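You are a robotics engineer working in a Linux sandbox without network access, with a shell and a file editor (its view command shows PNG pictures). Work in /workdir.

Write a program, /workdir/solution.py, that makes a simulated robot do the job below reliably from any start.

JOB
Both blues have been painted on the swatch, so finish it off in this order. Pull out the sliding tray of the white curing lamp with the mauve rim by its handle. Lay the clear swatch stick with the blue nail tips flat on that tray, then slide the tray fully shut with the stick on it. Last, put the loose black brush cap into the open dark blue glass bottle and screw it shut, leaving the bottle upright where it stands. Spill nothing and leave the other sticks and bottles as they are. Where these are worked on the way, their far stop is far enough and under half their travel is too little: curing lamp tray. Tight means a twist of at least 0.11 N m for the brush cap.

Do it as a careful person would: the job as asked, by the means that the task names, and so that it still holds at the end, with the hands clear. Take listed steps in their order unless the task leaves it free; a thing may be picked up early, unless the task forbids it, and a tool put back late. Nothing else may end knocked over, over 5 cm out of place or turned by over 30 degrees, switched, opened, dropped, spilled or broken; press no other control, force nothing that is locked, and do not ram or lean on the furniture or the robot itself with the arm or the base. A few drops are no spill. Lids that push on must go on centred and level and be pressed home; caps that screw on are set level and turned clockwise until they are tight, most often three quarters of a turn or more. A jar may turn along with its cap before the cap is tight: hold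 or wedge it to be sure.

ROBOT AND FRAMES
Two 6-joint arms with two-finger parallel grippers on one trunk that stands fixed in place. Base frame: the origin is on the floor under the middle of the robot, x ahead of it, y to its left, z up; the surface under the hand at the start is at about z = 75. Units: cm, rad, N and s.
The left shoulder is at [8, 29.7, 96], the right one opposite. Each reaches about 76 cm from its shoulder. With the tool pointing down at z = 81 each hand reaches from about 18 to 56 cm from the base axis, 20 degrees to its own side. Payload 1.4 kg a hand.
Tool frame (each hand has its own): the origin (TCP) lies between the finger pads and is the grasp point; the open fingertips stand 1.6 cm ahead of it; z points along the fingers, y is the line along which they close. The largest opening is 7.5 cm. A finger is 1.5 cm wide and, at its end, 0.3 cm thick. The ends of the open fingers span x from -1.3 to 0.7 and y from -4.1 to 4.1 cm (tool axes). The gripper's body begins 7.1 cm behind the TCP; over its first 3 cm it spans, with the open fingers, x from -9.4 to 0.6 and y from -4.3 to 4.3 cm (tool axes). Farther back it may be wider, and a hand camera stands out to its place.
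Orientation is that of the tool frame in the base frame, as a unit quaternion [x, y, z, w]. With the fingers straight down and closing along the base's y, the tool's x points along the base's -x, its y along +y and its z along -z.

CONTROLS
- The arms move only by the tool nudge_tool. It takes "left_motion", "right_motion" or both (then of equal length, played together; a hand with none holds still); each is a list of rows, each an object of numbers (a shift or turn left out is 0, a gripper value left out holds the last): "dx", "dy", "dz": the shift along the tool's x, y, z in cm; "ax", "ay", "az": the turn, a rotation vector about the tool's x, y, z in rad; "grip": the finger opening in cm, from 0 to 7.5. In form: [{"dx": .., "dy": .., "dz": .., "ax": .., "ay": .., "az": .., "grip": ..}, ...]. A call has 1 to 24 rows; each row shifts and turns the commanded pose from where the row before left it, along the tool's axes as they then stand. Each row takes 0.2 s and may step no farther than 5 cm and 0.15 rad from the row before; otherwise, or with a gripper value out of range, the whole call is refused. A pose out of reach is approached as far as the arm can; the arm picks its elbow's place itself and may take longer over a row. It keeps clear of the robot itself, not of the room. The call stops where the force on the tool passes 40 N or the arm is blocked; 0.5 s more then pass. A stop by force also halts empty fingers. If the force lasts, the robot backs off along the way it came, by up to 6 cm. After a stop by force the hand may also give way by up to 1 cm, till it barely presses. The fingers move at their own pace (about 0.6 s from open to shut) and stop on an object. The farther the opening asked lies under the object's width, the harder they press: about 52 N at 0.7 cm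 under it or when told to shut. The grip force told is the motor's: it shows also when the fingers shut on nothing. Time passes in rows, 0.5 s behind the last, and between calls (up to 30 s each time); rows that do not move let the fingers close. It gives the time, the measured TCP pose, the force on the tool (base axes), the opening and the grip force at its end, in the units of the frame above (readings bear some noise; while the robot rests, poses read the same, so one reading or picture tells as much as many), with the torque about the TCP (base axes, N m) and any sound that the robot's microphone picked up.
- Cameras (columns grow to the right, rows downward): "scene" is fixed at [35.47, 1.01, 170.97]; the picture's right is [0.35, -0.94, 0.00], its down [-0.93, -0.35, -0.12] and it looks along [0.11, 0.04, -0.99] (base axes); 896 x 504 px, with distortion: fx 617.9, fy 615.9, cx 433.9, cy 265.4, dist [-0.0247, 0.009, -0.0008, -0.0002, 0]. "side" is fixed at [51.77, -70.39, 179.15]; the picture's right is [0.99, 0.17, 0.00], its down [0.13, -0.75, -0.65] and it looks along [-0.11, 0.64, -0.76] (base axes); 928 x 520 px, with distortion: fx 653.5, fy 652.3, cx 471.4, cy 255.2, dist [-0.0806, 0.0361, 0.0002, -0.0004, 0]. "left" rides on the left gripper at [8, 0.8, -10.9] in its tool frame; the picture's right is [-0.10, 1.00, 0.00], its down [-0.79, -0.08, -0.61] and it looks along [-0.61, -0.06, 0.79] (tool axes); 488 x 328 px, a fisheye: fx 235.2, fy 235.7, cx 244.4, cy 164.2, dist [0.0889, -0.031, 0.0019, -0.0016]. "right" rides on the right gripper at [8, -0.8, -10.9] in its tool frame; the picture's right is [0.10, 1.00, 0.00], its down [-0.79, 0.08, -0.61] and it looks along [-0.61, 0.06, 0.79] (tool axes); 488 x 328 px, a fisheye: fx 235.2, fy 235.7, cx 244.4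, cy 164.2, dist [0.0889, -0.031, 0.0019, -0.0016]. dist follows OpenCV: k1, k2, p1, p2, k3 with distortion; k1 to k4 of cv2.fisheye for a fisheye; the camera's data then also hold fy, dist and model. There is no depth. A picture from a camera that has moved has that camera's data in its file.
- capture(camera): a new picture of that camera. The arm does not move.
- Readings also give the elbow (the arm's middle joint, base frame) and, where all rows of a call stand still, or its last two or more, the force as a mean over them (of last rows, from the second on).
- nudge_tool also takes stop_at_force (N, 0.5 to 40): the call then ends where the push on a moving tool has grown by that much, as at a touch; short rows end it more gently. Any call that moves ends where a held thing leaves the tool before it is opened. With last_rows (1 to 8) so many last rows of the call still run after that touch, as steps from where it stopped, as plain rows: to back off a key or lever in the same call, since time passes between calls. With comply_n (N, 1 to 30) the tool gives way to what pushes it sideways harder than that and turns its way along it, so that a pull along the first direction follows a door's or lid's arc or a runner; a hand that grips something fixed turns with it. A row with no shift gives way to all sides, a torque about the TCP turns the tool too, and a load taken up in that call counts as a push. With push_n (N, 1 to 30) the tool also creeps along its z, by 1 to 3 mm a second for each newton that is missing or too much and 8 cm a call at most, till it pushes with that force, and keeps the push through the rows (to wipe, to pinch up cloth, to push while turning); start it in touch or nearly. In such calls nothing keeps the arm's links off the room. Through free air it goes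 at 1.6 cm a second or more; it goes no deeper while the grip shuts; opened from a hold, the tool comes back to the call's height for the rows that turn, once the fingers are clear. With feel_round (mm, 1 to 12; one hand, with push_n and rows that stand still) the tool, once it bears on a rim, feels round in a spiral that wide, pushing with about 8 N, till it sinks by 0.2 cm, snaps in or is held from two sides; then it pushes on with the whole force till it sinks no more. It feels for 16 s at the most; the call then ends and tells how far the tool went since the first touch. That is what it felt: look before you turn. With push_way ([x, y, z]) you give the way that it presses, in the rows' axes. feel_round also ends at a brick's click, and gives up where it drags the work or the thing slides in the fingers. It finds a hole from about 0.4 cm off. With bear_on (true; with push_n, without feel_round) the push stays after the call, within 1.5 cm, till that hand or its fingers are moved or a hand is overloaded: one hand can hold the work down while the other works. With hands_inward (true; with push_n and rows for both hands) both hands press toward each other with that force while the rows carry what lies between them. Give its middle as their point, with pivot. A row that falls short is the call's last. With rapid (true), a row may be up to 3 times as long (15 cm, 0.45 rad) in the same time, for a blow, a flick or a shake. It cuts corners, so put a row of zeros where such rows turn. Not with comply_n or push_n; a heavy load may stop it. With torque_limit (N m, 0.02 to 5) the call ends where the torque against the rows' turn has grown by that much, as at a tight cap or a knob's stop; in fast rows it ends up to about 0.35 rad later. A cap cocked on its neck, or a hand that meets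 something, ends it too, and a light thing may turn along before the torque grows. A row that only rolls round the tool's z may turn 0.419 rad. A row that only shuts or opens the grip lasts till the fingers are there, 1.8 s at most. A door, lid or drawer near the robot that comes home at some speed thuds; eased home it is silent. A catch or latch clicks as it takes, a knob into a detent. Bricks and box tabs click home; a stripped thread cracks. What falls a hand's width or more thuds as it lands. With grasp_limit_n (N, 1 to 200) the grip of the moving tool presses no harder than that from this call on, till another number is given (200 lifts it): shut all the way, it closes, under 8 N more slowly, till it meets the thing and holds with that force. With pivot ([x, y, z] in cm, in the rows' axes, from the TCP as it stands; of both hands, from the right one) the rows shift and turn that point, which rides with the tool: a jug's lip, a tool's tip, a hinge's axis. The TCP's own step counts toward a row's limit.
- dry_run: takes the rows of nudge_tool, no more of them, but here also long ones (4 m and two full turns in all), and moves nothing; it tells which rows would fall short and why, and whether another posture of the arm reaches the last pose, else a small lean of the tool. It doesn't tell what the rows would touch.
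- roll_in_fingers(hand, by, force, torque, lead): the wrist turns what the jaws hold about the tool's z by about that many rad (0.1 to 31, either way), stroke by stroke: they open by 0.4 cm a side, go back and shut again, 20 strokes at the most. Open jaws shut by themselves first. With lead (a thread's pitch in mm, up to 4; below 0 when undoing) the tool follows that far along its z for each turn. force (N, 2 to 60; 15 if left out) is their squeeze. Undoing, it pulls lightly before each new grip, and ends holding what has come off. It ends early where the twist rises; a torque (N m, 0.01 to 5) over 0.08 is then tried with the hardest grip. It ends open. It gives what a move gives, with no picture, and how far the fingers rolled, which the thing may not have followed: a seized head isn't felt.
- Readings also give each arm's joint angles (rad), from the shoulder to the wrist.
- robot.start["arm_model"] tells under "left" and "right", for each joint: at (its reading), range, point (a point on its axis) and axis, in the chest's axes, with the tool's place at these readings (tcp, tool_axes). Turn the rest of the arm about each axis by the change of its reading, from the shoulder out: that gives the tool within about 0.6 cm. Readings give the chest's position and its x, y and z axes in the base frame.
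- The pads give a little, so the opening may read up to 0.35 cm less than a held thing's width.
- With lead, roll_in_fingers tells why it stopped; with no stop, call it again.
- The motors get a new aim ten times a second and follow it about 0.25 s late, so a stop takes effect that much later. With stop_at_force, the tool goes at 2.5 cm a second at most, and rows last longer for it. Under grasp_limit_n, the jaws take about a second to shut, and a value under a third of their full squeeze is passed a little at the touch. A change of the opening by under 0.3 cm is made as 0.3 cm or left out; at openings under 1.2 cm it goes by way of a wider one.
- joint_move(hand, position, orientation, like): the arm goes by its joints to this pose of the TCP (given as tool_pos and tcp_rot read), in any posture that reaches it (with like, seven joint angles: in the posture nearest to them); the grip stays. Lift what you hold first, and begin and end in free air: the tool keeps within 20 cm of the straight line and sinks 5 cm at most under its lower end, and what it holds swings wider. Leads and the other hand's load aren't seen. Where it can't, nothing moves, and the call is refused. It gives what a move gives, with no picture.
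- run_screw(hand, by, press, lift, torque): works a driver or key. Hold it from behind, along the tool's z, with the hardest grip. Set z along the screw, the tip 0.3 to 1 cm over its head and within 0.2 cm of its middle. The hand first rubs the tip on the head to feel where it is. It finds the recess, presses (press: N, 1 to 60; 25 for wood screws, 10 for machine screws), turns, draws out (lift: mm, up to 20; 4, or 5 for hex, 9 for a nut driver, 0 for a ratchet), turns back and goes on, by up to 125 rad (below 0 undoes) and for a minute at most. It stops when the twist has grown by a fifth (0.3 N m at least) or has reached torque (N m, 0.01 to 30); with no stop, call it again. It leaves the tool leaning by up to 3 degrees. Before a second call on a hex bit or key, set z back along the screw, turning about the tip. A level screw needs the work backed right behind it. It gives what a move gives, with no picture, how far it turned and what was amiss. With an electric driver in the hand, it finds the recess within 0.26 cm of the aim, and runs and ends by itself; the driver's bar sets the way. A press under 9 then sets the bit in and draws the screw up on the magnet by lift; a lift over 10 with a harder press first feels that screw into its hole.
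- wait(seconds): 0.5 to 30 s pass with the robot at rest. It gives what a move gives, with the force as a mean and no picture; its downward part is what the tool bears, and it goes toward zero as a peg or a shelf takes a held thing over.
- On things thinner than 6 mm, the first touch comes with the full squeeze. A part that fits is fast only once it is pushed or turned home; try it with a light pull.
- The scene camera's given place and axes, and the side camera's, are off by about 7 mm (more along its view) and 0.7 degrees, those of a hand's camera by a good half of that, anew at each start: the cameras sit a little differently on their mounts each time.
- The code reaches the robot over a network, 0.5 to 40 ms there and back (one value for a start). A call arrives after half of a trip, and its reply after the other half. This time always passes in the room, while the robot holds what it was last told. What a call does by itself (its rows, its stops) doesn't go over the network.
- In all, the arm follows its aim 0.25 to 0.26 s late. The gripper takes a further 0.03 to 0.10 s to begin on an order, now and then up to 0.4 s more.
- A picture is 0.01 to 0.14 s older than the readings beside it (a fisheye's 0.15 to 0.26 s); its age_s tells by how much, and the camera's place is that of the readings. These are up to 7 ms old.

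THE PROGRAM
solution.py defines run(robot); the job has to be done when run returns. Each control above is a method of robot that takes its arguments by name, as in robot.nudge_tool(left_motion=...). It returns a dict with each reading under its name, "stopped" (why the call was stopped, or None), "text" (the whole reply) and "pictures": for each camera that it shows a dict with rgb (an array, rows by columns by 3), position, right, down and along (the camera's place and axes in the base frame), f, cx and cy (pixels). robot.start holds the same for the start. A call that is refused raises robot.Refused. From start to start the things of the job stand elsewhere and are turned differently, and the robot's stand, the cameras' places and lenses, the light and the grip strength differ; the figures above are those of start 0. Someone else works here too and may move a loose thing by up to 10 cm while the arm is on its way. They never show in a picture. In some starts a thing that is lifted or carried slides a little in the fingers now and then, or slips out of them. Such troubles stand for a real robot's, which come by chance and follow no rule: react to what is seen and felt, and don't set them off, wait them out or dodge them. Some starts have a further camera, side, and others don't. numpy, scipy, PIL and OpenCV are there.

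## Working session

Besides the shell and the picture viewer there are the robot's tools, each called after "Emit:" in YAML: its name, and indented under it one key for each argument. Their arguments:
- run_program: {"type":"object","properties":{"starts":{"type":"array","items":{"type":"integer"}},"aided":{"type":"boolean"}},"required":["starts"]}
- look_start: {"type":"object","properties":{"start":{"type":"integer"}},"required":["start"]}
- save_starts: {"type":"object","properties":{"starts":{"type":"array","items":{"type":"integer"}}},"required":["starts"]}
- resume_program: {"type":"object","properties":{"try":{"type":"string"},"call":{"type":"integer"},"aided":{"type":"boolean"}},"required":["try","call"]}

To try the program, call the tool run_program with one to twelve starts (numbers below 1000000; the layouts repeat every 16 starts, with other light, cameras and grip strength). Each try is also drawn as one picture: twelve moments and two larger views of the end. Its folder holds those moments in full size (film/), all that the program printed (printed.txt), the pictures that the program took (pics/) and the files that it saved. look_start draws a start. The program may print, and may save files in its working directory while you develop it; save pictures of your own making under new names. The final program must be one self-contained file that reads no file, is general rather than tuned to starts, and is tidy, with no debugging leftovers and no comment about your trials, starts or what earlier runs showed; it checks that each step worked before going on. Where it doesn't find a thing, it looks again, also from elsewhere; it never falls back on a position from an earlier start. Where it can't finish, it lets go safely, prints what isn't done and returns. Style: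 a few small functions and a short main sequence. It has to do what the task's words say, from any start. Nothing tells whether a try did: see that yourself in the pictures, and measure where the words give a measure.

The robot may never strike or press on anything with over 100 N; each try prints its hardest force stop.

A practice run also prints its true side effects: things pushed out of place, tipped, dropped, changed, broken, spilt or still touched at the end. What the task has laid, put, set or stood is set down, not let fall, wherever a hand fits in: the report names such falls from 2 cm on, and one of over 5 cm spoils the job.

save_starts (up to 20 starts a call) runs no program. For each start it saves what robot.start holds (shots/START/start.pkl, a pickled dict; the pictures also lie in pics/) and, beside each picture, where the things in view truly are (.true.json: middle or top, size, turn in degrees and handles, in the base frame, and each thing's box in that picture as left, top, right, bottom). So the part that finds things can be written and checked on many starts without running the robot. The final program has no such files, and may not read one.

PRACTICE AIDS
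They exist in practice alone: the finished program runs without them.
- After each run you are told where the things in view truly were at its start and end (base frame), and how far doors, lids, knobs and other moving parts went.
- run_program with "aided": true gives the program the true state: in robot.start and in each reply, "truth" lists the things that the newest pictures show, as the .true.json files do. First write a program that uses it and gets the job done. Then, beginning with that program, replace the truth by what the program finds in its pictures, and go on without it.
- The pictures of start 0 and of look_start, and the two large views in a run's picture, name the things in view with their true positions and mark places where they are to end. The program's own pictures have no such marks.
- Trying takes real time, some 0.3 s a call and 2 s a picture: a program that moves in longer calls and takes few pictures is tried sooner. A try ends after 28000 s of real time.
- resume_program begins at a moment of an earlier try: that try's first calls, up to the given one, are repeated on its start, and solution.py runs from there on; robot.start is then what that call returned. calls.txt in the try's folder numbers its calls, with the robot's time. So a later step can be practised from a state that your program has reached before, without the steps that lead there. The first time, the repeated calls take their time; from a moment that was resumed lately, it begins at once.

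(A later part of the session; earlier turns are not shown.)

```bash
cd /workdir; cat > n.sh <<'EOF'
#!/bin/bash
# n.sh RUN [extra grep -v pattern]
grep -v "calib\|glide\|None)\| find \| brush (\|^ ${2:+\\|$2}" runs/$1/notes.txt | sed 's/np.float64//g; s/\([0-9]\.[0-9][0-9][0-9]\)[0-9]*/\1/g; s/  */ /g' | cut -c1-190
EOF
chmod +x n.sh; ./n.sh 027_start21
```

```text
65 approach brush cap 0.545 [ 40.46 -20.3 75. -180.5 ] [ 39.96 -20.09 75. -2.5 ]
78 approach brush cap 0.777 [ 40.16 -20.25 75. 0. ] [ 40. -20.09 75. -2.5 ]
85 touch [ 0.03 -0.03 -0.02] [-4.2 -0.6 9.6]
86 took 1.74 15.0 [0.26 0.04 0.03]
97 side -120 20 -35 ((0.169), (1.860), (-0.019))
103 side -40 20 40 ((0.159), (2.160), (0.020))
103 miss [0.03 0.01 0.22] offset [0.21 0.03 2.01] lean -1.770
103 TRUE measured cap [31.5, -14.3, 85.8] 89.3 2 180.0 bottle [31.5, -14.3, 77.6] 0 -42.0
104 settle [-2.06 -0.63 1.96]
105 settle [-1.67 0.28 0.95]
106 settle [ 1.89 -1.71 -1.03]
107 settle [-1.73 -0.63 -3.01]
108 settle [ 0.19 -0.62 1.15]
109 settle [-0.33 -1.13 -0.53]
110 settle [-0.74 -0.52 -1.03]
111 settle [-0.72 -0.23 -1.22]
117 side -120 20 -35 ((0.009), (0.600), (0.020))
123 side -40 20 40 ((0.019), (0.720), (0.040))
123 miss [-0.06 0.03 -0.02] offset [0.02 0.01 0.66] lean -0.600
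123 TRUE measured cap [31.4, -14.3, 84.4] 88.0 1 180.0 bottle [31.5, -14.3, 77.6] 0 -42.0
124 settle [-0.95 0.3 -0.47]
125 settle [ 0.33 -0.37 -0.78]
126 lower 0.5 [-0.01 -0.06 -0.43] [-1.1 0.7 2. ]
127 lower 1.0 [ 0.03 -0.03 -1.01] [0.4 0.6 1.2]
128 lower 1.5 [ 0.03 0.02 -1.55] [-0.6 -0.6 1.3]
129 lower 2.0 [ 0.05 -0.01 -2.05] [0.3 0.7 2.1]
130 lower 2.5 [ 0.06 -0.03 -2.58] [-1.4 0.4 2.4]
131 lower 3.0 [ 0.03 -0.01 -3.07] [-0.5 -0.2 1.6]
132 lower 3.5 [ 0.09 -0.02 -3.58] [0.4 0.6 1.6]
133 lower 4.0 [ 0.03 -0.01 -4.16] [-1.3 -0.6 1.1]
134 lower 4.5 [ 0.05 0.04 -4.61] [ 0. -0.3 2.9]
135 lower 5.0 [ 0.04 -0. -4.77] [-2.8 0.4 3. ]
136 lower 5.5 [ 0.06 0.11 -4.8 ] [-2.7 -1.1 6.4]
136 depth 4.879
137 TRUE inserted cap [31.5, -14.3, 79.6] 83.2 1 179.0 bottle [31.5, -14.3, 77.6] 1 -41.0
139 TRUE released cap [31.6, -14.2, 79.6] 83.1 0 179.0 bottle [31.6, -14.2, 77.6] 0 -41.0
142 TRUE clear cap [31.6, -14.2, 79.6] 83.1 0 179.0 bottle [31.6, -14.2, 77.6] 0 -41.0
145 yaws [140, 130, 120, 110, 100, 90, 80, 70, 60, 50, 40, 30, 20, 10, 0, -10, -20, -30, -40, -50, -60, -70, -80]
152 top 0.848 [ 31.2 -14.04 82.9 0. ] [ 31.33 -14.29 82.9 0. ]
153 settle [-0.48 -1.7 -0.75]
154 settle [-0.08 -1.29 -0.15]
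155 settle [ 0.52 0.1 -1.33]
156 gripped 1.74
157 TRUE gripped cap [31.5, -14.3, 79.6] 83.2 1 179.0 bottle [31.5, -14.3, 77.7] 1 -41.0
158 bear [ 0.05 0.04 -0.07] [-2.9 -2. 8.8] [0.19 0.22 0.67]
159 bear [ 0.09 0.15 -0.11] [-2.5 -2.7 15.6] [0.18 0.45 1.54]
160 bear [ 0.1 0.09 -0.18] [-5.2 -2.9 23.5] [0.2 0.57 2.39]
161 TRUE pressed cap [31.6, -14.2, 79.6] 83.1 0 179.0 bottle [31.6, -14.2, 77.6] 0 -41.0
162 turn 110 True [ 0.2 0.15 -0.25] [ 0.33 -0.77 0.29] [-2.1 2. 17. ] [-0.3 0.43 0.01]
163 TRUE turned cap [31.6, -14.2, 79.6] 83.1 0 150.0 bottle [31.6, -14.2, 77.6] 0 -41.0
164 turn 80 True [ 0.39 0.15 -0.26] [ 0.58 -0.84 -0.03] [ 0.5 1.3 16.5] [-0.27 0.37 0.08]
165 TRUE turned cap [31.6, -14.2, 79.6] 83.1 0 120.0 bottle [31.6, -14.2, 77.6] 0 -42.0
166 turn 50 True [ 0.51 0.14 -0.29] [-0.08 -1.36 0.45] [-2.9 -1.6 15.9] [-0.1 0.45 0.07]
167 TRUE turned cap [31.6, -14.2, 79.6] 83.1 0 90.0 bottle [31.6, -14.2, 77.6] 0 -42.0
168 turn 20 True [ 0.63 -0.06 -0.31] [-0.09 -1.78 0.78] [-0.4 -0.6 16.7] [-0.07 0.16 0.11]
169 TRUE turned cap [31.6, -14.2, 79.5] 83.0 0 61.0 bottle [31.6, -14.2, 77.6] 0 -42.0
170 turn -10 True [ 0.6 -0.24 -0.36] [-0.78 -1.48 1.45] [-5.3 -2.9 17. ] [-0.14 0.09 0.08]
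171 TRUE turned cap [31.6, -14.2, 79.5] 83.0 0 32.0 bottle [31.6, -14.2, 77.6] 0 -42.0
172 turn -40 True [ 0.58 -0.32 -0.34] [-1.47 -0.73 1.49] [-4.9 -4.1 17.7] [-0.08 0.08 0.07]
173 TRUE turned cap [31.6, -14.2, 79.5] 83.0 0 2.0 bottle [31.6, -14.2, 77.6] 0 -42.0
174 turn -70 True [ 0.39 -0.39 -0.37] [-1.38 -0.26 1.49] [-2.8 -2.3 19. ] [-0.25 0.17 0.1 ]
175 TRUE turned cap [31.6, -14.2, 79.5] 83.0 0 -28.0 bottle [31.6, -14.2, 77.6] 0 -42.0
178 TRUE open cap [31.6, -14.2, 79.5] 83.0 0 -28.0 bottle [31.6, -14.2, 77.6] 0 -42.0
187 top 0.869 [ 31.41 -14.17 82.9 0. ] [ 31.2 -14.04 82.9 0. ]
188 settle [ 0.14 -1.34 5.69]
189 settle [ 0.12 -1.04 2.42]
190 settle [-0.48 -2.31 -1.51]
191 settle [-1.28 0.02 -0.55]
192 settle [ 0.32 -1.93 -0.25]
193 settle [ 0.12 -0.83 -1.53]
194 settle [ 1.31 -0.43 -0.06]
195 settle [-1.76 -1.25 -1.31]
196 gripped 1.74
197 TRUE gripped cap [31.6, -14.2, 79.5] 83.0 1 -28.0 bottle [31.6, -14.2, 77.6] 0 -42.0
198 bear [ 0.16 0.07 -0.06] [-3.5 -2.4 8.8] [0.24 0.4 0.63]
199 bear [ 0.11 0.14 -0.13] [ 0. -0.6 14.9] [0.31 0.5 1.48]
200 bear [ 0.1 0.13 -0.18] [-0.7 0.1 22.2] [0.4 0.6 2.36]
201 bear [ 0.01 0.07 -0.39] [-4.4 -1.6 28.8] [0.43 0.64 3.05]
202 TRUE pressed cap [31.6, -14.2, 79.5] 83.0 0 -28.0 bottle [31.6, -14.2, 77.6] 0 -42.0
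203 turn 110 True [ 0.13 0.09 -0.31] [-0.03 -0.64 -0.09] [-1.9 0.4 22.9] [-0.35 0.48 0.06]
204 TRUE turned cap [31.6, -14.2, 79.4] 83.0 0 -58.0 bottle [31.6, -14.2, 77.6] 0 -42.0
205 turn 80 True [ 0.18 0.05 -0.31] [ 0.16 -0.89 -0.11] [-2.2 -0.1 24.1] [-0.23 0.53 0.1 ]
206 TRUE turned cap [31.6, -14.2, 79.4] 82.9 0 -88.0 bottle [31.6, -14.2, 77.6] 0 -42.0
207 turn 50 True [ 0.24 0.06 -0.37] [-0.05 -1.09 0.21] [-2.1 -0.4 23.8] [-0.1 0.46 0.11]
208 TRUE turned cap [31.6, -14.2, 79.4] 82.9 0 -118.0 bottle [31.6, -14.2, 77.6] 0 -42.0
209 turn 20 True [ 0.24 0.02 -0.4 ] [ 0.13 -1.15 1.02] [-7.5 -2.8 23.6] [-0.1 0.17 0. ]
210 TRUE turned cap [31.6, -14.2, 79.4] 82.9 0 -147.0 bottle [31.6, -14.2, 77.6] 0 -42.0
211 turn -10 True [ 0.25 -0.06 -0.44] [-0.54 -0.69 2.04] [-5.2 -2.1 24.7] [-0.11 -0.07 0.1 ]
212 TRUE turned cap [31.7, -14.2, 79.4] 82.9 0 -175.0 bottle [31.7, -14.2, 77.6] 0 -43.0
213 turn -40 True [ 0.24 -0.04 -0.45] [-0.74 -0.22 2.02] [-4.7 -3.8 25.1] [-0.1 0.04 0.07]
214 TRUE turned cap [31.7, -14.1, 79.3] 82.8 0 155.0 bottle [31.7, -14.1, 77.6] 0 -44.0
215 turn -70 True [ 0.23 -0.07 -0.45] [-0.37 0.09 2.13] [-3.9 -2.4 23.4] [-0.24 0.11 0.1 ]
216 TRUE turned cap [31.7, -14.1, 79.3] 82.8 0 125.0 bottle [31.7, -14.1, 77.6] 0 -44.0
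219 TRUE open cap [31.7, -14.1, 79.3] 82.8 0 125.0 bottle [31.7, -14.1, 77.6] 0 -44.0
228 top 0.851 [ 31.58 -14.13 82.9 0. ] [ 31.41 -14.17 82.9 0. ]
229 settle [ 0.93 -2.72 7.08]
230 settle [ 1.02 -0.25 1.63]
231 settle [-1.27 -2.16 -1.22]
232 settle [-1.07 0.42 -1.02]
233 settle [ 0.52 -1.44 -0.53]
234 settle [-0.26 -1.45 -1.11]
235 settle [-0.39 -0.96 -1.05]
236 settle [-0.67 -0.94 -1.1 ]
237 gripped 1.71
238 TRUE gripped cap [31.6, -14.2, 79.3] 82.9 1 125.0 bottle [31.6, -14.2, 77.6] 1 -44.0
239 bear [ 0. 0.06 -0.09] [-2. -1.5 9.3] [0.07 0.32 0.64]
240 bear [ 0.05 0.08 -0.15] [-2.9 -1.2 14.4] [-0.02 0.43 1.5 ]
241 bear [ 0.07 0.1 -0.2 ] [-4.9 -1.8 21.9] [0.09 0.41 2.38]
242 bear [ 0.02 0.1 -0.35] [-2.5 0. 29.3] [0.18 0.4 3.14]
243 bear [-0.16 -0.04 -0.63] [-3.6 -1.1 32.7] [0.07 0.32 3.76]
244 STOP nudge_tool stopped in row 1 (right hand): the force on the tool passed its limit at 43 N (the readings are from after the stop); the commanded pose is now the measured one
244 
244 bear [-0.88 -0.57 -0.02] [-0.4 -0.7 6.9] [0. 0. 0.]
245 TRUE pressed cap [30.6, -14.9, 79.4] 82.9 3 124.0 bottle [30.5, -15.0, 77.7] 3 -45.0
246 turn 110 True [ 0.78 0.48 -0.08] [ 1.06 -2.35 0.29] [ 1.9 1. -0.4] [0. 0.09 0.04]
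247 TRUE turned cap [32.6, -13.7, 79.4] 83.0 3 95.0 bottle [32.6, -13.7, 77.7] 3 -70.0
248 turn 80 True [ 0.89 0.65 -0.06] [ 1.34 -2.6 0.13] [ 2.9 2.9 -0.7] [-0.04 0.02 0.06]
249 TRUE turned cap [32.6, -13.5, 79.4] 83.0 4 65.0 bottle [32.7, -13.4, 77.7] 4 -99.0
250 turn 50 True [ 0.86 0.68 -0.04] [ 1.46 -2.64 0.34] [4.8 2.7 0.2] [0. 0.07 0.1 ]
251 TRUE turned cap [32.6, -13.5, 79.4] 83.0 4 35.0 bottle [32.7, -13.4, 77.7] 4 -129.0
252 turn 20 True [ 0.82 0.56 -0.06] [ 1.18 -2.57 0.09] [-1.5 -1.4 -1. ] [ 0.06 -0.04 0.03]
253 TRUE turned cap [32.5, -13.5, 79.4] 83.0 4 5.0 bottle [32.7, -13.5, 77.7] 4 -157.0
254 turn -10 True [ 0.97 0.67 -0.04] [ 1.31 -2.55 0.41] [ 0.6 0.7 -0.4] [-0.02 0.08 0.07]
255 TRUE turned cap [32.7, -13.3, 79.4] 83.0 4 -25.0 bottle [32.8, -13.3, 77.7] 4 175.0
256 turn -40 True [ 1.1 0.63 -0.06] [ 1.13 -2.85 0.61] [0.6 0.4 2.5] [0.04 0.04 0.05]
257 TRUE turned cap [32.9, -13.4, 79.4] 83.0 4 -55.0 bottle [33.0, -13.4, 77.7] 4 158.0
258 turn -70 True [ 1.15 0.61 -0.1 ] [ 1.32 -2.7 0.41] [-3.8 -3.3 0.1] [ 0.01 -0.04 0.06]
259 TRUE turned cap [32.9, -13.4, 79.4] 83.0 4 -85.0 bottle [33.1, -13.3, 77.7] 4 143.0
262 TRUE open cap [33.2, -13.3, 79.3] 82.8 0 -84.0 bottle [33.2, -13.3, 77.6] 0 144.0
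271 TRUE end cap [33.2, -13.3, 79.3] 82.8 0 -84.0 bottle [33.2, -13.3, 77.6] 0 144.0
```

```bash
cd /workdir && ls && wc -l dev/*.py && cat b.sh n.sh && cat dev/core.py
```

```text
__pycache__
b.sh
dev
geo.py
n.sh
ov.py
pics
plot.py
recal.py
runs
shots
showlog.py
solution.py
start0
truth.py
    72 dev/bench.py
    26 dev/cache.py
   108 dev/calib.py
   374 dev/core.py
    41 dev/debug.py
    30 dev/e1.py
    21 dev/e10.py
    28 dev/e11.py
    18 dev/e2.py
    24 dev/e3.py
    25 dev/e4.py
    56 dev/e5.py
    22 dev/e6.py
     6 dev/e7.py
    18 dev/e8.py
    26 dev/e9.py
    42 dev/fit.py
    40 dev/fit2.py
    37 dev/gauge.py
    14 dev/ins.py
   214 dev/job1.py
    56 dev/job2.py
    19 dev/joints.py
    10 dev/layouts.py
    82 dev/lib0.py
    25 dev/mc_stick.py
     9 dev/off.py
    46 dev/pnp.py
     8 dev/pullforce.py
    55 dev/reg.py
   122 dev/see.py
    16 dev/stiff.py
    26 dev/survey_run.py
    31 dev/terms.py
    12 dev/tfind.py
    10 dev/tfind2.py
    10 dev/tips.py
    38 dev/tline.py
    34 dev/tline2.py
     9 dev/tline3.py
    18 dev/troll.py
    14 dev/tsee.py
    29 dev/views.py
  1921 total
#!/bin/bash
cd /workdir; cat $(for p in "$@"; do echo dev/$p.py; done) dev/debug.py > solution.py; python3 -m py_compile solution.py
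#!/bin/bash
# n.sh RUN [extra grep -v pattern]
grep -v "calib\|glide\|None)\| find \| brush (\|^ ${2:+\\|$2}" runs/$1/notes.txt | sed 's/np.float64//g; s/\([0-9]\.[0-9][0-9][0-9]\)[0-9]*/\1/g; s/  */ /g' | cut -c1-190
"""Cure a swatch stick in the lamp's tray, then screw the brush cap onto its bottle."""
from collections import namedtuple
from contextlib import contextmanager
from itertools import product

import cv2
import numpy as np
from scipy.optimize import least_squares
from scipy.spatial.transform import Rotation

TABLE = 75.0
ABOVE_ALL = 86.5        # nothing on the table stands this high
UP = np.array([0.0, 0.0, 1.0])
TIP = np.array([0.4, 0.0, 1.6])     # the fingers' end, in the tool frame


class Failed(Exception):
    """A step can't be finished."""


# ---------------------------------------------------------------- geometry

def turn(vector):
    return Rotation.from_rotvec(vector).as_matrix()


def turn_of(matrix):
    return Rotation.from_matrix(matrix).as_rotvec()


def frame(place, axes=np.eye(3)):
    pose = np.eye(4)
    pose[:3, :3], pose[:3, 3] = axes, place
    return pose


def apply(pose, points):
    return np.asarray(points, float) @ pose[:3, :3].T + pose[:3, 3]


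def shifted(pose, shift):
    return frame(pose[:3, 3] + shift, pose[:3, :3])


def heading(yaw):
    return np.array([np.cos(np.radians(yaw)), np.sin(np.radians(yaw)), 0.0])


def tool_pose(place, yaw=0.0, pitch=0.0, point=(0, 0, 0)):
    """The tool with its `point` at `place`, the fingers leaning from straight down toward `yaw` by `pitch` degrees."""
    axes = turn([0, 0, np.radians(yaw)]) @ turn([0, -np.radians(pitch), 0]) @ np.diag([-1.0, 1.0, -1.0])
    return frame(np.asarray(place, float) - axes @ point, axes)


def hull(opening):
    """Points all over a hand and its camera, in the tool frame."""
    end, root = opening / 2 + 0.3, opening / 2 + 2.5
    edges = [((0.4, end, 1.6), (0.3, root, -5)), ((-0.7, end, 1.6), (-8.7, root, -5)), ((0.3, root, -5), (0.6, 4.3, -10)),
             ((-9.4, 4.3, -7), (-9.4, 4.3, -12)), ((0.6, 1, -12), (12, 2.5, -9.5)), ((12, 2.5, -9.5), (12, 2.5, -14))]
    return np.vstack([np.linspace(*edge, 12) * [1, side, 1] for edge in edges for side in (-1, 0, 1)])


def raised(pose):
    """A pose of the tool, lifted until the hand clears everything on the table."""
    return shifted(pose, UP * max(0.0, ABOVE_ALL - apply(pose, hull(7.5))[:, 2].min()))


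def gap(a, b):
    """The shift and the turn, in base axes, that lead from pose a to pose b."""
    return b[:3, 3] - a[:3, 3], turn_of(b[:3, :3] @ a[:3, :3].T)


def route(poses, step=2.5):
    return [pose for a, b in zip(poses, poses[1:]) for pose in line(a, b, step)]


def line(a, b, step=2.5):
    shift, spin = gap(a, b)
    count = int(max(np.linalg.norm(shift) / step, np.linalg.norm(spin) / 0.12)) + 1
    return [frame(a[:3, 3] + shift * t, turn(spin * t) @ a[:3, :3]) for t in np.arange(1, count + 1) / count]


# ---------------------------------------------------------------- cameras

class Picture:
    """A picture with its lens. `pose` is the best known place of the camera."""

    def __init__(self, data):
        self.rgb = data["rgb"]
        self.pose = self.told = frame(data["position"], np.array([data["right"], data["down"], data["along"]]).T)
        self.focal = np.array([data["f"], data.get("fy", data["f"])])
        self.middle = np.array([data["cx"], data["cy"]])
        self.fisheye = data.get("model") == "fisheye"
        self.dist = np.array(data.get("dist", [0.0] * 5), float)
        self.clear = np.ones(self.rgb.shape[:2], np.float32)

    def bend(self, angle):
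        return angle * np.polyval([*self.dist[3::-1], 1.0], angle ** 2)

    def project(self, points):
        x, y, z = np.moveaxis((np.asarray(points) - self.pose[:3, 3]) @ self.pose[:3, :3], -1, 0)
        if self.fisheye:
            radius = np.hypot(x, y) + 1e-9
            scale = self.bend(np.minimum(np.arctan2(radius, z), 1.4)) / radius
            return np.stack([x * scale, y * scale], -1) * self.focal + self.middle
        k1, k2, p1, p2, k3 = self.dist
        x, y = (np.clip(v / np.maximum(z, 1e-3), -1.2, 1.2) for v in (x, y))
        square = x * x + y * y
        scale = 1 + square * (k1 + square * (k2 + square * k3)) + 2 * (p1 * y + p2 * x)
        return np.stack([x * scale + p2 * square, y * scale + p1 * square], -1) * self.focal + self.middle

    def rays(self, pixels):
        """Where pixels of a hand camera look, in the camera's axes."""
        flat = (pixels - self.middle) / self.focal
        radius = np.linalg.norm(flat, axis=-1, keepdims=True) + 1e-9
        angles = np.linspace(0, 1.4, 500)
        angle = np.interp(radius, self.bend(angles), angles)
        return np.concatenate([flat / radius * np.sin(angle), np.cos(angle)], -1)

    def hit(self, rays, height):
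        ways = rays @ self.pose[:3, :3].T
        return self.pose[:3, 3] + ways * (height - self.pose[2, 3]) / np.minimum(ways[..., 2:], -0.02)

    def sample(self, image, points):
        """The values of an image of this camera at a 2-d array of points in the room; 0 outside it."""
        return cv2.remap(image, self.project(points).astype(np.float32), None, cv2.INTER_LINEAR)


# ---------------------------------------------------------------- arms

class Arm:
    """One arm. Its poses are true poses: the readings, corrected by what the calibration found."""

    JOINTS = [0, 1, 3, 4, 5, 6]
    FRICTION = np.radians([0.2, 0.8, 0.48, 0.35, 0.38, 0.3])    # how far each joint trails its command
    PLAY = np.radians([0.12, 0.09, 0.08, 0, 0, 0.04])           # how far each link trails its motor
    SAG = np.array([0, 1.4, 0.0, 9.5, 3.0, 0]) * 1e-4           # rad for each cm of the hand's lever
    RUN_UP = np.radians([1.5, -3, -2, 3, 1.5, 1.5])             # from a pose to one a little above it
    SPREAD = np.r_[0.005, 0.009, 0.006, [0.06] * 3, 0.2, 0.35, 0.12, 0.35, 0.35, 0.6, [0.006] * 3]    # of the errors in assume()

    def __init__(self, robot, side):
        self.robot, self.side, self.reply, self.pair = robot, side, robot.start, [self]
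        model = robot.start["arm_model"][side]
        chest = frame(robot.start["chest position"], np.array(robot.start["chest axes"]).T)
        self.zero, limits, points, axes = (np.array(model[key])[self.JOINTS] for key in ("at", "range", "point", "axis"))
        self.low, self.high = limits[:, 0] + [0.06, 0.06, 0.37, 0.06, 0.06, 0.06], limits[:, 1] - 0.06
        self.points, self.axes = apply(chest, points), axes @ chest[:3, :3].T
        self.axes /= np.linalg.norm(self.axes, axis=1, keepdims=True)
        self.tool = chest @ frame(model["tcp"], turn(turn_of(np.array(model["tool_axes"]).T)))
        picture = Picture(robot.start["pictures"][side])
        self.mount, self.clear = np.linalg.inv(self.told_pose()) @ picture.told, picture.clear
        self.assume(np.zeros(15))
        self.way = np.zeros(6)          # the way that each joint last went, from -1 to 1
        self.aim = self.command = self.angles()

    def assume(self, errors):
        """Take on joint offsets, the tool's miss in the first posture, and the camera's shift and turn on its mount."""
        self.offsets, miss, shift, spin = np.split(errors, [6, 9, 12])
        self.shift = miss + self.tool[:3, 3] - self.chain(self.zero + self.slack(self.zero))[0][:3, 3]
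        self.camera = self.mount @ frame(shift, turn(spin))

    def read(self, name):
        return np.array(self.reply[f"{self.side}_{name}"], float)

    def angles(self):
        """The joint angles, refined by the tool's pose, which is told more finely."""
        angles = self.read("joint angles")[self.JOINTS]
        for _ in range(2):
            angles = angles + self.step(angles, self.told_pose(), 30)[0]
        return angles

    def told_pose(self):
        return frame(self.read("tool_pos"), Rotation.from_quat(self.read("tcp_rot")).as_matrix())

    def chain(self, angles):
        """The tool's pose by the arm's model, and a point on each joint's axis with that axis."""
        pose, points, axes = np.eye(4), np.zeros((6, 3)), np.zeros((6, 3))
        for i, spin in enumerate(turn(self.axes * (angles - self.zero)[:, None])):
            points[i], axes[i] = apply(pose, self.points[i]), pose[:3, :3] @ self.axes[i]
            pose = pose @ frame(self.points[i] - spin @ self.points[i], spin)
        return pose @ self.tool, points, axes

    def slack(self, angles):
        pose, points, axes = self.chain(angles)
        lever = apply(pose, [-4, 0, -10]) - points
        return self.offsets + self.SAG * (lever[:, 0] * axes[:, 1] - lever[:, 1] * axes[:, 0])

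    def true_pose(self, angles, way=0.0):
        return shifted(self.chain(angles + self.slack(angles) - self.PLAY * way)[0], self.shift)

    def pose(self):
        return self.true_pose(self.angles(), self.way)

    def step(self, angles, pose, damping):
        """A change of the model's joint angles toward a pose, and how far that pose is."""
        now, points, axes = self.chain(angles)
        weight = np.array([1, 1, 1, 20, 20, 20.0])
        miss = np.concatenate(gap(now, pose)) * weight
        slope = np.hstack([np.cross(axes, now[:3, 3] - points), axes]) * weight
        return np.linalg.solve(slope @ slope.T + damping * np.eye(6), slope @ miss), np.linalg.norm(miss)

    def solve(self, pose, near):
        """The joint angles next to `near` that give a pose, or None."""
        angles = np.array(near)
        for _ in range(25):
            step, miss = self.step(angles + self.slack(angles), shifted(pose, -self.shift), 0.3)
            if miss < 0.01:
                return angles
            moved = np.clip(angles + step / max(1.0, np.abs(step).max() / 0.6), self.low, self.high)
            if np.abs(moved - angles).max() < 2e-5:
                break
            angles = moved
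        return None

    def posture(self, pose):
        """The joint angles that give a pose with the elbow up, or None."""
        toward = pose[:3, 3] - 22 * pose[:3, 2] - self.points[0]
        swing = np.arctan2(toward[1], toward[0])
        roll = (np.arctan2(pose[1, 1], pose[0, 1]) - np.pi / 2 - swing + np.pi) % (2 * np.pi) - np.pi
        return self.solve(pose, [swing * self.axes[0, 2], 0.7, 1.4, 0.8, 1.57, np.clip(roll * self.axes[5, 2], -1.9, 1.9)])

    def trace(self, poses, near):
        """The joint angles along a path, or None where the arm can't follow it."""
        path = []
        for pose in poses:
            angles = self.solve(pose, near)
            if angles is None or np.abs(angles - near).max() > 0.5:
                return None
            path.append(near := angles)
        return path

    def reaches(self, poses):
        """Whether the arm can go through poses with room to spare in every joint."""
        start = self.posture(poses[0])
        path = None if start is None else self.trace(route(poses), start)
        return bool(path) and np.all((path > self.low + 0.08) & (path < self.high - 0.08)) and np.min(path, axis=0)[2] > 0.65

    def rows(self, commands):
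        rows, last = [], self.chain(self.command)[0]
        for command in commands:
            for pose in line(last, self.chain(command)[0], 4.5):
                step = np.linalg.inv(last) @ pose
                rows.append(dict(zip(("dx", "dy", "dz", "ax", "ay", "az"), np.r_[step[:3, 3], turn_of(step[:3, :3])].tolist())))
                last = pose
        return rows

    def nudge(self, rows, **options):
        """Play rows. True if they were neither stopped nor cut short."""
        for first in range(0, len(rows), 24):
            reply = self.robot.nudge_tool(**{f"{self.side}_motion": rows[first:first + 24]}, **options)
            short = "out of reach" in reply["text"]
            for arm in self.pair:
                arm.reply = reply
                if reply["stopped"] or short and arm is self:
                    arm.aim = arm.command = arm.angles()
            if reply["stopped"] or short:
                note('short' * short, reply['text'].split('out of reach')[-1][:120] * short)
                return False
        return True

    def follow(self, path, **options):
        """Move through joint angles, each joint's command leading by its friction. True if nothing stopped it."""
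        commands, command = [], self.command
        for angles in path:
            way = np.clip(self.way + (angles - self.aim) / 0.003, -1, 1)
            command = command + angles - self.aim + self.FRICTION * (way - self.way)
            commands.append(command)
            self.aim, self.way = angles, way
        rows, self.command = self.rows(commands), command
        return self.nudge(rows, **options)

    def move(self, pose, step=2.5, **options):
        """Go straight to a pose. True if nothing stopped it."""
        path = self.trace(line(self.true_pose(self.aim), pose, step), self.aim)
        if path is None:
            raise Failed(f"the {self.side} arm can't reach there")
        return self.follow(path, **options)

    def swing(self, angles):
        """Go to joint angles, all joints together."""
        count = int(np.abs(angles - self.aim).max() / 0.07) + 1
        return self.follow(list(np.linspace(self.aim, angles, count + 1)[1:]))

    def rise(self):
        self.move(raised(self.true_pose(self.aim)))

    def travel(self, pose):
        """Go to a pose in free air, over everything on the table."""
        angles = self.posture(raised(pose))
        if angles is None:
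            raise Failed(f"the {self.side} arm can't reach there")
        self.rise()
        if not (self.swing(angles) and self.move(pose)):
            raise Failed(f"the {self.side} arm met something on its way")

    def park(self):
        self.travel(tool_pose([28, 42 * np.sign(self.points[0, 1]), 100]))

    def settle(self, pose):
        """Come down to a pose again and again, with all joints moving, making up each miss until the tool stands there."""
        angles = self.solve(pose, self.aim)
        if angles is None:
            raise Failed(f"the {self.side} arm can't reach there")
        for _ in range(8):
            self.follow(angles + np.outer([1, 1, 1, 0.67, 0.33, 0, 0, 0], self.RUN_UP))
            miss = gap(self.pose(), pose)[0]
            note('   settle', miss * 10)
            if np.linalg.norm(miss * [1, 1, 0.3]) < 0.07:
                break
            self.aim = self.aim + 0.8 * (self.angles() - self.aim)
        self.aim = angles

    def lower(self, depth):
        """Go straight down in short strokes until something holds the tool back. Gives how far it got."""
        start, top = self.true_pose(self.aim), self.pose()[2, 3]
        for down in np.arange(0.5, depth, 0.5):
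            self.move(shifted(start, -down * UP), 0.25)
            note('   lower', down, gap(start, self.pose())[0], self.read('force'))
            if self.pose()[2, 3] > top - down + 0.45:
                break
        return top - self.pose()[2, 3]

    def glide(self, pose, step=0.5, lag=0.9, load=None):
        """Go to a pose in short steps, making up each step's miss in the next. False if the tool is held back by `lag`.

        With `load`, the tool rests on something, and its height gives way until the upward force reads so much.
        """
        for stop in line(self.true_pose(self.aim), pose, step):
            self.aim = self.aim + 0.7 * (self.angles() - self.aim)
            if load is not None:
                stop[2, 3] = self.true_pose(self.aim)[2, 3] - np.clip(0.12 * (load - self.read("force")[2]), -0.7, 0.7)
            moved = self.move(stop)
            note('   glide', gap(self.true_pose(self.aim), self.pose())[0] * 10, self.read('force'))
            if not moved or np.linalg.norm(gap(self.pose(), stop)[0]) > lag:
                return False
        return True

    def press(self, force, **options):
        """Sink straight down until what lies under the hand pushes back with `force`."""
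        self.nudge([{"dz": 0.0}] * 9, push_n=force, push_way=(-self.pose()[2, :3]).tolist(), **options)
        self.aim = self.command = self.angles()

    def bear(self, lead):
        """Lean on what lies under the fingers, keeping the hand's pose, until the command leads by `lead` cm. True if it does."""
        start = self.true_pose(self.aim)
        for _ in range(12):
            self.aim = self.angles()
            moved = self.move(shifted(start, (self.pose()[2, 3] - start[2, 3] - 1.0) * UP))
            note('   bear', gap(start, self.pose())[0], self.read('force'), gap(self.chain(self.command)[0], self.told_pose())[0])
            if not moved or self.pose()[2, 3] < start[2, 3] - 2.5:
                break
            if np.linalg.norm(gap(self.chain(self.command)[0], self.told_pose())[0]) > lead:
                self.aim = self.angles()
                return True
        return False

    def relax(self):
        """Take back all push."""
        angles = self.angles()
        rows = self.rows(np.linspace(self.command, angles, 5)[1:])
        self.aim = self.command = angles
        self.way = np.zeros(6)
        self.nudge(rows)

    def grip(self, opening, force=200):
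        self.nudge([{"grip": opening}], grasp_limit_n=force)
        return float(self.read("opening"))

    def look(self):
        self.reply = self.robot.wait(seconds=0.7)
        picture = Picture(self.robot.capture(camera=self.side)["pictures"][self.side])
        picture.arm, picture.angles, picture.way = self, self.angles(), self.way
        picture.pose, picture.clear = self.pose() @ self.camera, self.clear
        return picture
```

```bash
cd /workdir && cat dev/calib.py dev/see.py
```

```text
# ---------------------------------------------------------------- calibration

SURVEY = {"right": [(34, -10, 89, -25, -30), (50, -5, 93, 15, 22), (39, -16, 93, 90, 10),
                    (35, -7, 91, 22, 32), (35, -21, 89, -80, 10), (36, -4, 90, -72, -40)],
          "left": [(34, 14, 92, 90, -42), (38, 10, 90, 35, 34), (55, 14, 93, -14, 20),
                   (33, -5, 90, 14, 0), (36, 14, 93, -65, 35), (34, 15, 90, -60, -15)]}
FINGERTIP = np.array([0.4, 0.2, 1.6])      # the corner that a hand camera sees, its y counted from the pad


def texture(rgb, blur):
    lab = cv2.cvtColor(np.float32(rgb) / 255, cv2.COLOR_RGB2Lab)
    return cv2.GaussianBlur(lab, (0, 0), blur) - cv2.GaussianBlur(lab, (0, 0), 4 * blur)


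def peak(scores):
    """The best place in a map of match scores, from its middle, with a matrix that weighs a miss. None if there is none."""
    _, best, _, (u, v) = cv2.minMaxLoc(scores)
    if best < 0.6 or min(u, v) == 0 or max(u, v) == len(scores) - 1:
        return None
    near = scores[v - 1:v + 2, u - 1:u + 2].astype(float)
    mixed = (near[0, 2] + near[2, 0] - near[0, 0] - near[2, 2]) / 4
    curve = np.array([[2 * best - near[1, 0] - near[1, 2], mixed], [mixed, 2 * best - near[0, 1] - near[2, 1]]])
    sharp, ways = np.linalg.eigh(curve)
    if sharp[0] <= 1e-6:
        return None
    offset = np.linalg.solve(curve, [near[1, 2] - near[1, 0], near[2, 1] - near[0, 1]]) / 2
    sharp[sharp < 0.15 * sharp[1]] = 0
    return np.array([u, v]) - len(scores) // 2 + np.clip(offset, -1, 1), (ways * np.sqrt(sharp / (1.03 - best))).T


def tie_points(picture, other, half, search, blur):
    """Patches of the table top that a hand's picture shares with another picture."""
    height, width = picture.clear.shape
    pixels = np.dstack(np.meshgrid(np.arange(width), np.arange(height))).astype(float)
    table = picture.hit(picture.rays(pixels), TABLE)
    usable = (other.sample(other.clear, table) * picture.clear > 0.99) & (table[..., 0] > 20)
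    usable &= np.linalg.norm(table - picture.pose[:3, 3], axis=-1) < 55
    expected, reach = texture(other.sample(other.rgb, table), blur), half + search
    seen = cv2.copyMakeBorder(texture(picture.rgb, blur), *[reach] * 4, cv2.BORDER_CONSTANT)
    ties = []
    for v in range(half, height - half, half + 2):
        for u in range(half, width - half, half + 2):
            patch = np.s_[v - half:v + half + 1, u - half:u + half + 1]
            if usable[patch].all() and expected[patch].std() > 0.25:
                found = peak(cv2.matchTemplate(seen[v:v + 2 * reach + 1, u:u + 2 * reach + 1], expected[patch], cv2.TM_CCOEFF_NORMED))
                if found:
                    ties.append((table[v, u], pixels[v, u] + found[0], found[1] * 2 * blur))
    if len(ties) < 8:
        return None
    points, found, weights = map(np.array, zip(*ties))
    return picture, other, (points - other.pose[:3, 3]) @ other.pose[:3, :3], found, weights


def find_fingers(arm, pictures):
    """Mask the open fingers in a hand's pictures; give their tips in the tool frame and in the pictures."""
    light = np.percentile([picture.rgb.mean(2) for picture in pictures], 60, axis=0).astype(np.float32)
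    tips = FINGERTIP * [[1, -1, 1], [1, 1, 1]] + np.outer([-0.5, 0.5], [0, arm.read("opening"), 0])
    pixels = []
    for u, v in pictures[0].project(apply(pictures[0].pose @ np.linalg.inv(arm.camera), tips)).astype(int):
        window = cv2.resize(light[v - 25:v + 25, u - 25:u + 25], None, fx=4, fy=4, interpolation=cv2.INTER_CUBIC)
        limit = (np.median(window[:40]) + np.percentile(window, 4)) / 2
        _, parts, stats, _ = cv2.connectedComponentsWithStats(np.uint8(window < limit))
        rows, columns = np.nonzero(parts == 1 + stats[1:, 4].argmax())
        pixels.append(np.array([columns[rows < rows.min() + 8].mean(), rows.min()]) / 4 + [u - 25.4, v - 25.4])
    arm.clear[:] = cv2.erode(np.float32(light > 0.55 * np.median(light[:120])), np.ones((7, 7)))
    return tips, np.array(pixels)


def calibrate(arms, scene, shots):
    """Find the arms' joint offsets and all cameras' places from how their pictures fit together on the table top.

    Gives the share of the hands' pictures that agree with the result.
    """
    own = [[shot for shot in shots if shot.arm is arm] for arm in arms]
    fingers = [find_fingers(arm, pictures) for arm, pictures in zip(arms, own)]
    pairs = [(shot, scene) for shot in shots] + [pair for pictures in own for pair in zip(pictures, pictures[-1:] + pictures)]
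    pairs += list(zip(*own))
    spread = np.r_[Arm.SPREAD, Arm.SPREAD, 0.7, 0.7, 1.2, [0.012] * 3]

    def misses(errors, ties):
        *own_errors, mount = np.split(errors * spread, [15, 30])
        for arm, values in zip(arms, own_errors):
            arm.assume(values)
        scene.pose = scene.told @ frame(mount[:3], turn(mount[3:]))
        for shot in shots:
            shot.pose = shot.arm.true_pose(shot.angles, shot.way) @ shot.arm.camera
        return [np.einsum("nij,nj->ni", weights, picture.project(other.hit(rays, TABLE)) - found)
                for picture, other, rays, found, weights in ties]

    def cost(errors, ties, scale):
        miss = np.vstack(misses(errors, ties))
        size = np.linalg.norm(miss, axis=1, keepdims=True) / scale + 1e-9
        tips = [pictures[0].project(apply(pictures[0].pose @ np.linalg.inv(arm.camera), points)) - pixels
                for arm, pictures, (points, pixels) in zip(arms, own, fingers)]
        return np.r_[(0.3 * miss * np.sqrt(np.log1p(size ** 2)) / size).ravel(), 2 * np.ravel(tips), errors]

    errors = np.zeros(36)
    for half, search, blur, scales in ((20, 32, 2.0, (20, 6)), (14, 12, 1.5, (3,)), (10, 4, 1.2, (1,))):
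        ties = [tie for pair in pairs if (tie := tie_points(*pair, half, search, blur))]
        if not ties:
            return 0.0
        for scale in scales:
            errors = least_squares(cost, errors, args=(ties, scale), max_nfev=12, ftol=1e-4).x
    note('calib', errors[:15], errors[15:30], errors[30:])
    agreeing = [(np.linalg.norm(miss, axis=1) < 1.5).sum() for miss in misses(errors, ties)]
    return np.mean([sum(count for count, tie in zip(agreeing, ties) if shot in tie[:2]) > 40 for shot in shots])


# ---------------------------------------------------------------- finding things

def rod(a, b, radius):
    """The corners of a cylinder from a to b."""
    across = np.linalg.svd([np.subtract(b, a)])[2][1:]
    angles = np.linspace(0, 2 * np.pi, 24, endpoint=False)
    ring = radius * np.c_[np.cos(angles), np.sin(angles)] @ across
    return np.vstack([ring + a, ring + b])


def slab(xs, ys, zs):
    return np.array([[x, y, z] for x in xs for y in ys for z in zs], float)


# Each shape lists convex parts with their colours. Its frame stands on the ground under it, with x along its yaw.
HANDLE_SHAPE = [("mauve", rod((0, -2.95, 1.5), (0, 2.95, 1.5), 0.35)), ("mauve", slab((2.05, 2.5), (-7.7, 7.7), (1.0, 1.8))),
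          *[("mauve", rod((0, y, 1.5), (2.1, y, 1.5), 0.35)) for y in (-2.95, 2.95)]]
RIM_SHAPE = [*[("mauve", slab((2.95, 3.15), (8.5 * side, 10.05 * side), (0.75, 7.2))) for side in (-1, 1)],
       ("mauve", np.vstack([slab((2.95, 3.15), (-y, y), (z,)) for y, z in ((9.9, 6.95), (9.0, 8.4), (7.0, 9.2))]))]
STICK_SHAPE = [("navy", slab((-2.3, -0.14), (-0.5, 0.5), (0.3, 0.4))), ("cyan", slab((1.06, 3.22), (-0.5, 0.5), (0.3, 0.4)))]
CAP_SHAPE = [("black", rod((-1.85, 0, 0.95), (1.85, 0, 0.95), 0.92)), ("navy", rod((1.85, 0, 0.95), (4.15, 0, 0.95), 0.22)),
       ("black", rod((4.15, 0, 0.95), (5.1, 0, 0.95), 0.17))]
BOTTLE_SHAPE = [("polish", rod((0, 0, 2.4), (0, 0, 2.7), 1.35))]
TOP_SHAPE = [("navy", rod((0, 0, -0.01), (0, 0, 0), 0.72))]
GLINT = {"black": 0.4, "polish": 1.2}       # half the width of the highlights that hide a colour


def ramp(values, low, high):
    return np.clip((values - low) / (high - low), 0, 1)


def colours(picture):
    """How surely each pixel has each colour, judged against the grey of the table top."""
    table = np.dstack([*np.meshgrid(np.arange(24, 56, 0.5), np.arange(-25, 35, 0.5)), np.full((120, 64), TABLE)])
    seen = picture.sample(picture.rgb, table)[picture.sample(picture.clear, table) > 0.99]
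    grey = np.median(seen if len(seen) > 50 else picture.rgb.reshape(-1, 3), axis=0)
    red, green, blue = np.moveaxis(np.log((cv2.GaussianBlur(np.float32(picture.rgb), (0, 0), 0.6) + 6) / np.float32(grey + 6)), -1, 0)
    bluish, greenish = ramp(blue - red, 0.2, 0.6), ramp((green - red) / np.maximum(blue - red, 0.1), 0.35, 0.55)
    dark = ramp(-(red + green) / 2, 0.45, 0.9)
    return {"navy": bluish * (1 - greenish), "cyan": bluish * greenish, "polish": bluish * (1 - greenish),
            "black": dark * (1 - bluish),
            "mauve": ramp((red + blue) / 2 - green, 0.04, 0.12) * ramp(abs(blue - red), 0.3, 0.2) * (1 - dark)}


def stand(place):
    """The frame of a place, which is x, y, the ground's z, and the yaw in degrees."""
    return frame(place[:3], turn([0, 0, np.radians(place[3])]))


def disc(radius):
    return cv2.getStructuringElement(cv2.MORPH_ELLIPSE, (int(radius) * 2 + 1,) * 2)


def outlines(shape, place, eye, level):
    """The parts of a shape at a place as an eye sees them on a level plane, from that place."""
    for colour, corners in shape:
        ways = apply(stand(place), corners) - eye
        yield colour, (eye + ways * (level - eye[2]) / np.minimum(ways[:, 2:], -1))[:, :2] - place[:2]


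def match(picture, shape, place, reach, spins, pixel):
    """Where a shape fits a picture best within `reach` of a place, and how well, from 0 to 1."""
    eye, level = picture.pose[:3, 3], place[2] + np.mean([corners[:, 2].mean() for _, corners in shape])
    half = int(min(max(np.hypot(*points.T).max() for _, points in outlines(shape, place, eye, level)) + 1.5, 20) / pixel)
    steps = np.arange(-half - int(reach / pixel), half + int(reach / pixel) + 1) * pixel
    plane = np.dstack([*np.meshgrid(place[0] + steps, place[1] + steps), np.full((len(steps),) * 2, level)])
    steep = np.linalg.norm(plane - eye, axis=-1)[half:-half, half:-half] < 1.7 * (eye[2] - level)
    seen = {colour: cv2.morphologyEx(picture.sample(picture.colours[colour] * picture.clear, plane), cv2.MORPH_CLOSE,
                                     disc(GLINT.get(colour, 0) / pixel)) for colour in dict(shape)}
    best = -1, place
    for spin in spins:
        drawn, scores = {colour: np.zeros((2 * half + 1,) * 2, np.float32) for colour in seen}, np.float32(steep)
        for colour, points in outlines(shape, place + [0, 0, 0, spin], eye, level):
            cv2.fillConvexPoly(drawn[colour], cv2.convexHull(np.int32((points / pixel + half) * 16)), 1, shift=4)
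        for colour, mask in drawn.items():
            shared, around = (cv2.matchTemplate(seen[colour], area, cv2.TM_CCORR) for area in (mask, cv2.dilate(mask, disc(1 / pixel))))
            scores *= np.maximum(2 * shared / (around + mask.sum() + 1), 0) ** (1 / len(seen))
        _, score, _, (u, v) = cv2.minMaxLoc(cv2.GaussianBlur(scores, (0, 0), 1))
        if score > best[0]:
            best = score, place + [steps[half + u], steps[half + v], 0, spin]
    return best


def locate(picture, shape, place, reach, swing=180):
    """Look for a shape within `reach` cm and `swing` degrees of a place. Gives the fit, from 0 to 1, and the place."""
    if not hasattr(picture, "colours"):
        picture.colours = colours(picture)
    place = np.array(place, float)
    for most, widest, step, pixel in ((99, 180, 10, 0.25), (3, 10, 5, 0.2), (0.8, 6, 2, 0.08), (0.25, 1.5, 0.5, 0.04)):
        turns = min(swing, widest) // step
        score, place = match(picture, shape, place, min(reach, most), np.arange(-turns, turns + 1) * step, pixel)
        if score < 0.3:
            break
    return score, place


def brush_offset(picture, neck):
    """How a picture from the side shows the upright brush against the bottle whose neck is at about `neck`.

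    Gives the line of sight, the tip's offset from the neck across it and upward, and the stem's lean. None if either is hidden.
    """
    sight = neck - picture.pose[:3, 3]
    sight /= np.hypot(*sight[:2])
    pixel, squash = 0.03, 2.5 / np.hypot(*(neck - picture.pose[:3, 3])[:2]) - sight[2]
    across, up = np.meshgrid(np.arange(-4, 4, pixel), np.arange(-5.5, 6.5, pixel))
    rgb = picture.sample(np.float32(picture.rgb), neck + across[..., None] * np.cross(UP, sight) + up[..., None] * UP)
    blue = rgb @ np.float32([-1, 0, 1] / np.median(rgb, axis=(0, 1)))
    u, v = np.mgrid[-60:61, -60:61][::-1] * pixel

    def fit(inside, rows):
        edge = cv2.GaussianBlur(np.float32(inside), (0, 0), 3) - cv2.GaussianBlur(np.float32(inside), (0, 0), 7)
        _, score, _, spot = cv2.minMaxLoc(cv2.filter2D(blue, -1, edge / abs(edge).sum()) * rows)
        return score, across[spot[::-1]], up[spot[::-1]]

    polish = fit(np.hypot(u, v / squash) < 1.3, up < -1)
    stem, lean = max((fit((abs(u - lean * v) < 0.2) & (v > 0), up > polish[2] + 2.5), lean) for lean in np.arange(-0.4, 0.41, 0.01))
    note('brush', polish, stem, lean)
    if min(polish[0], stem[0]) < 0.05:
        return None
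    return sight, stem[1] - lean - polish[1], stem[2] - polish[2] - 3.9, lean
```

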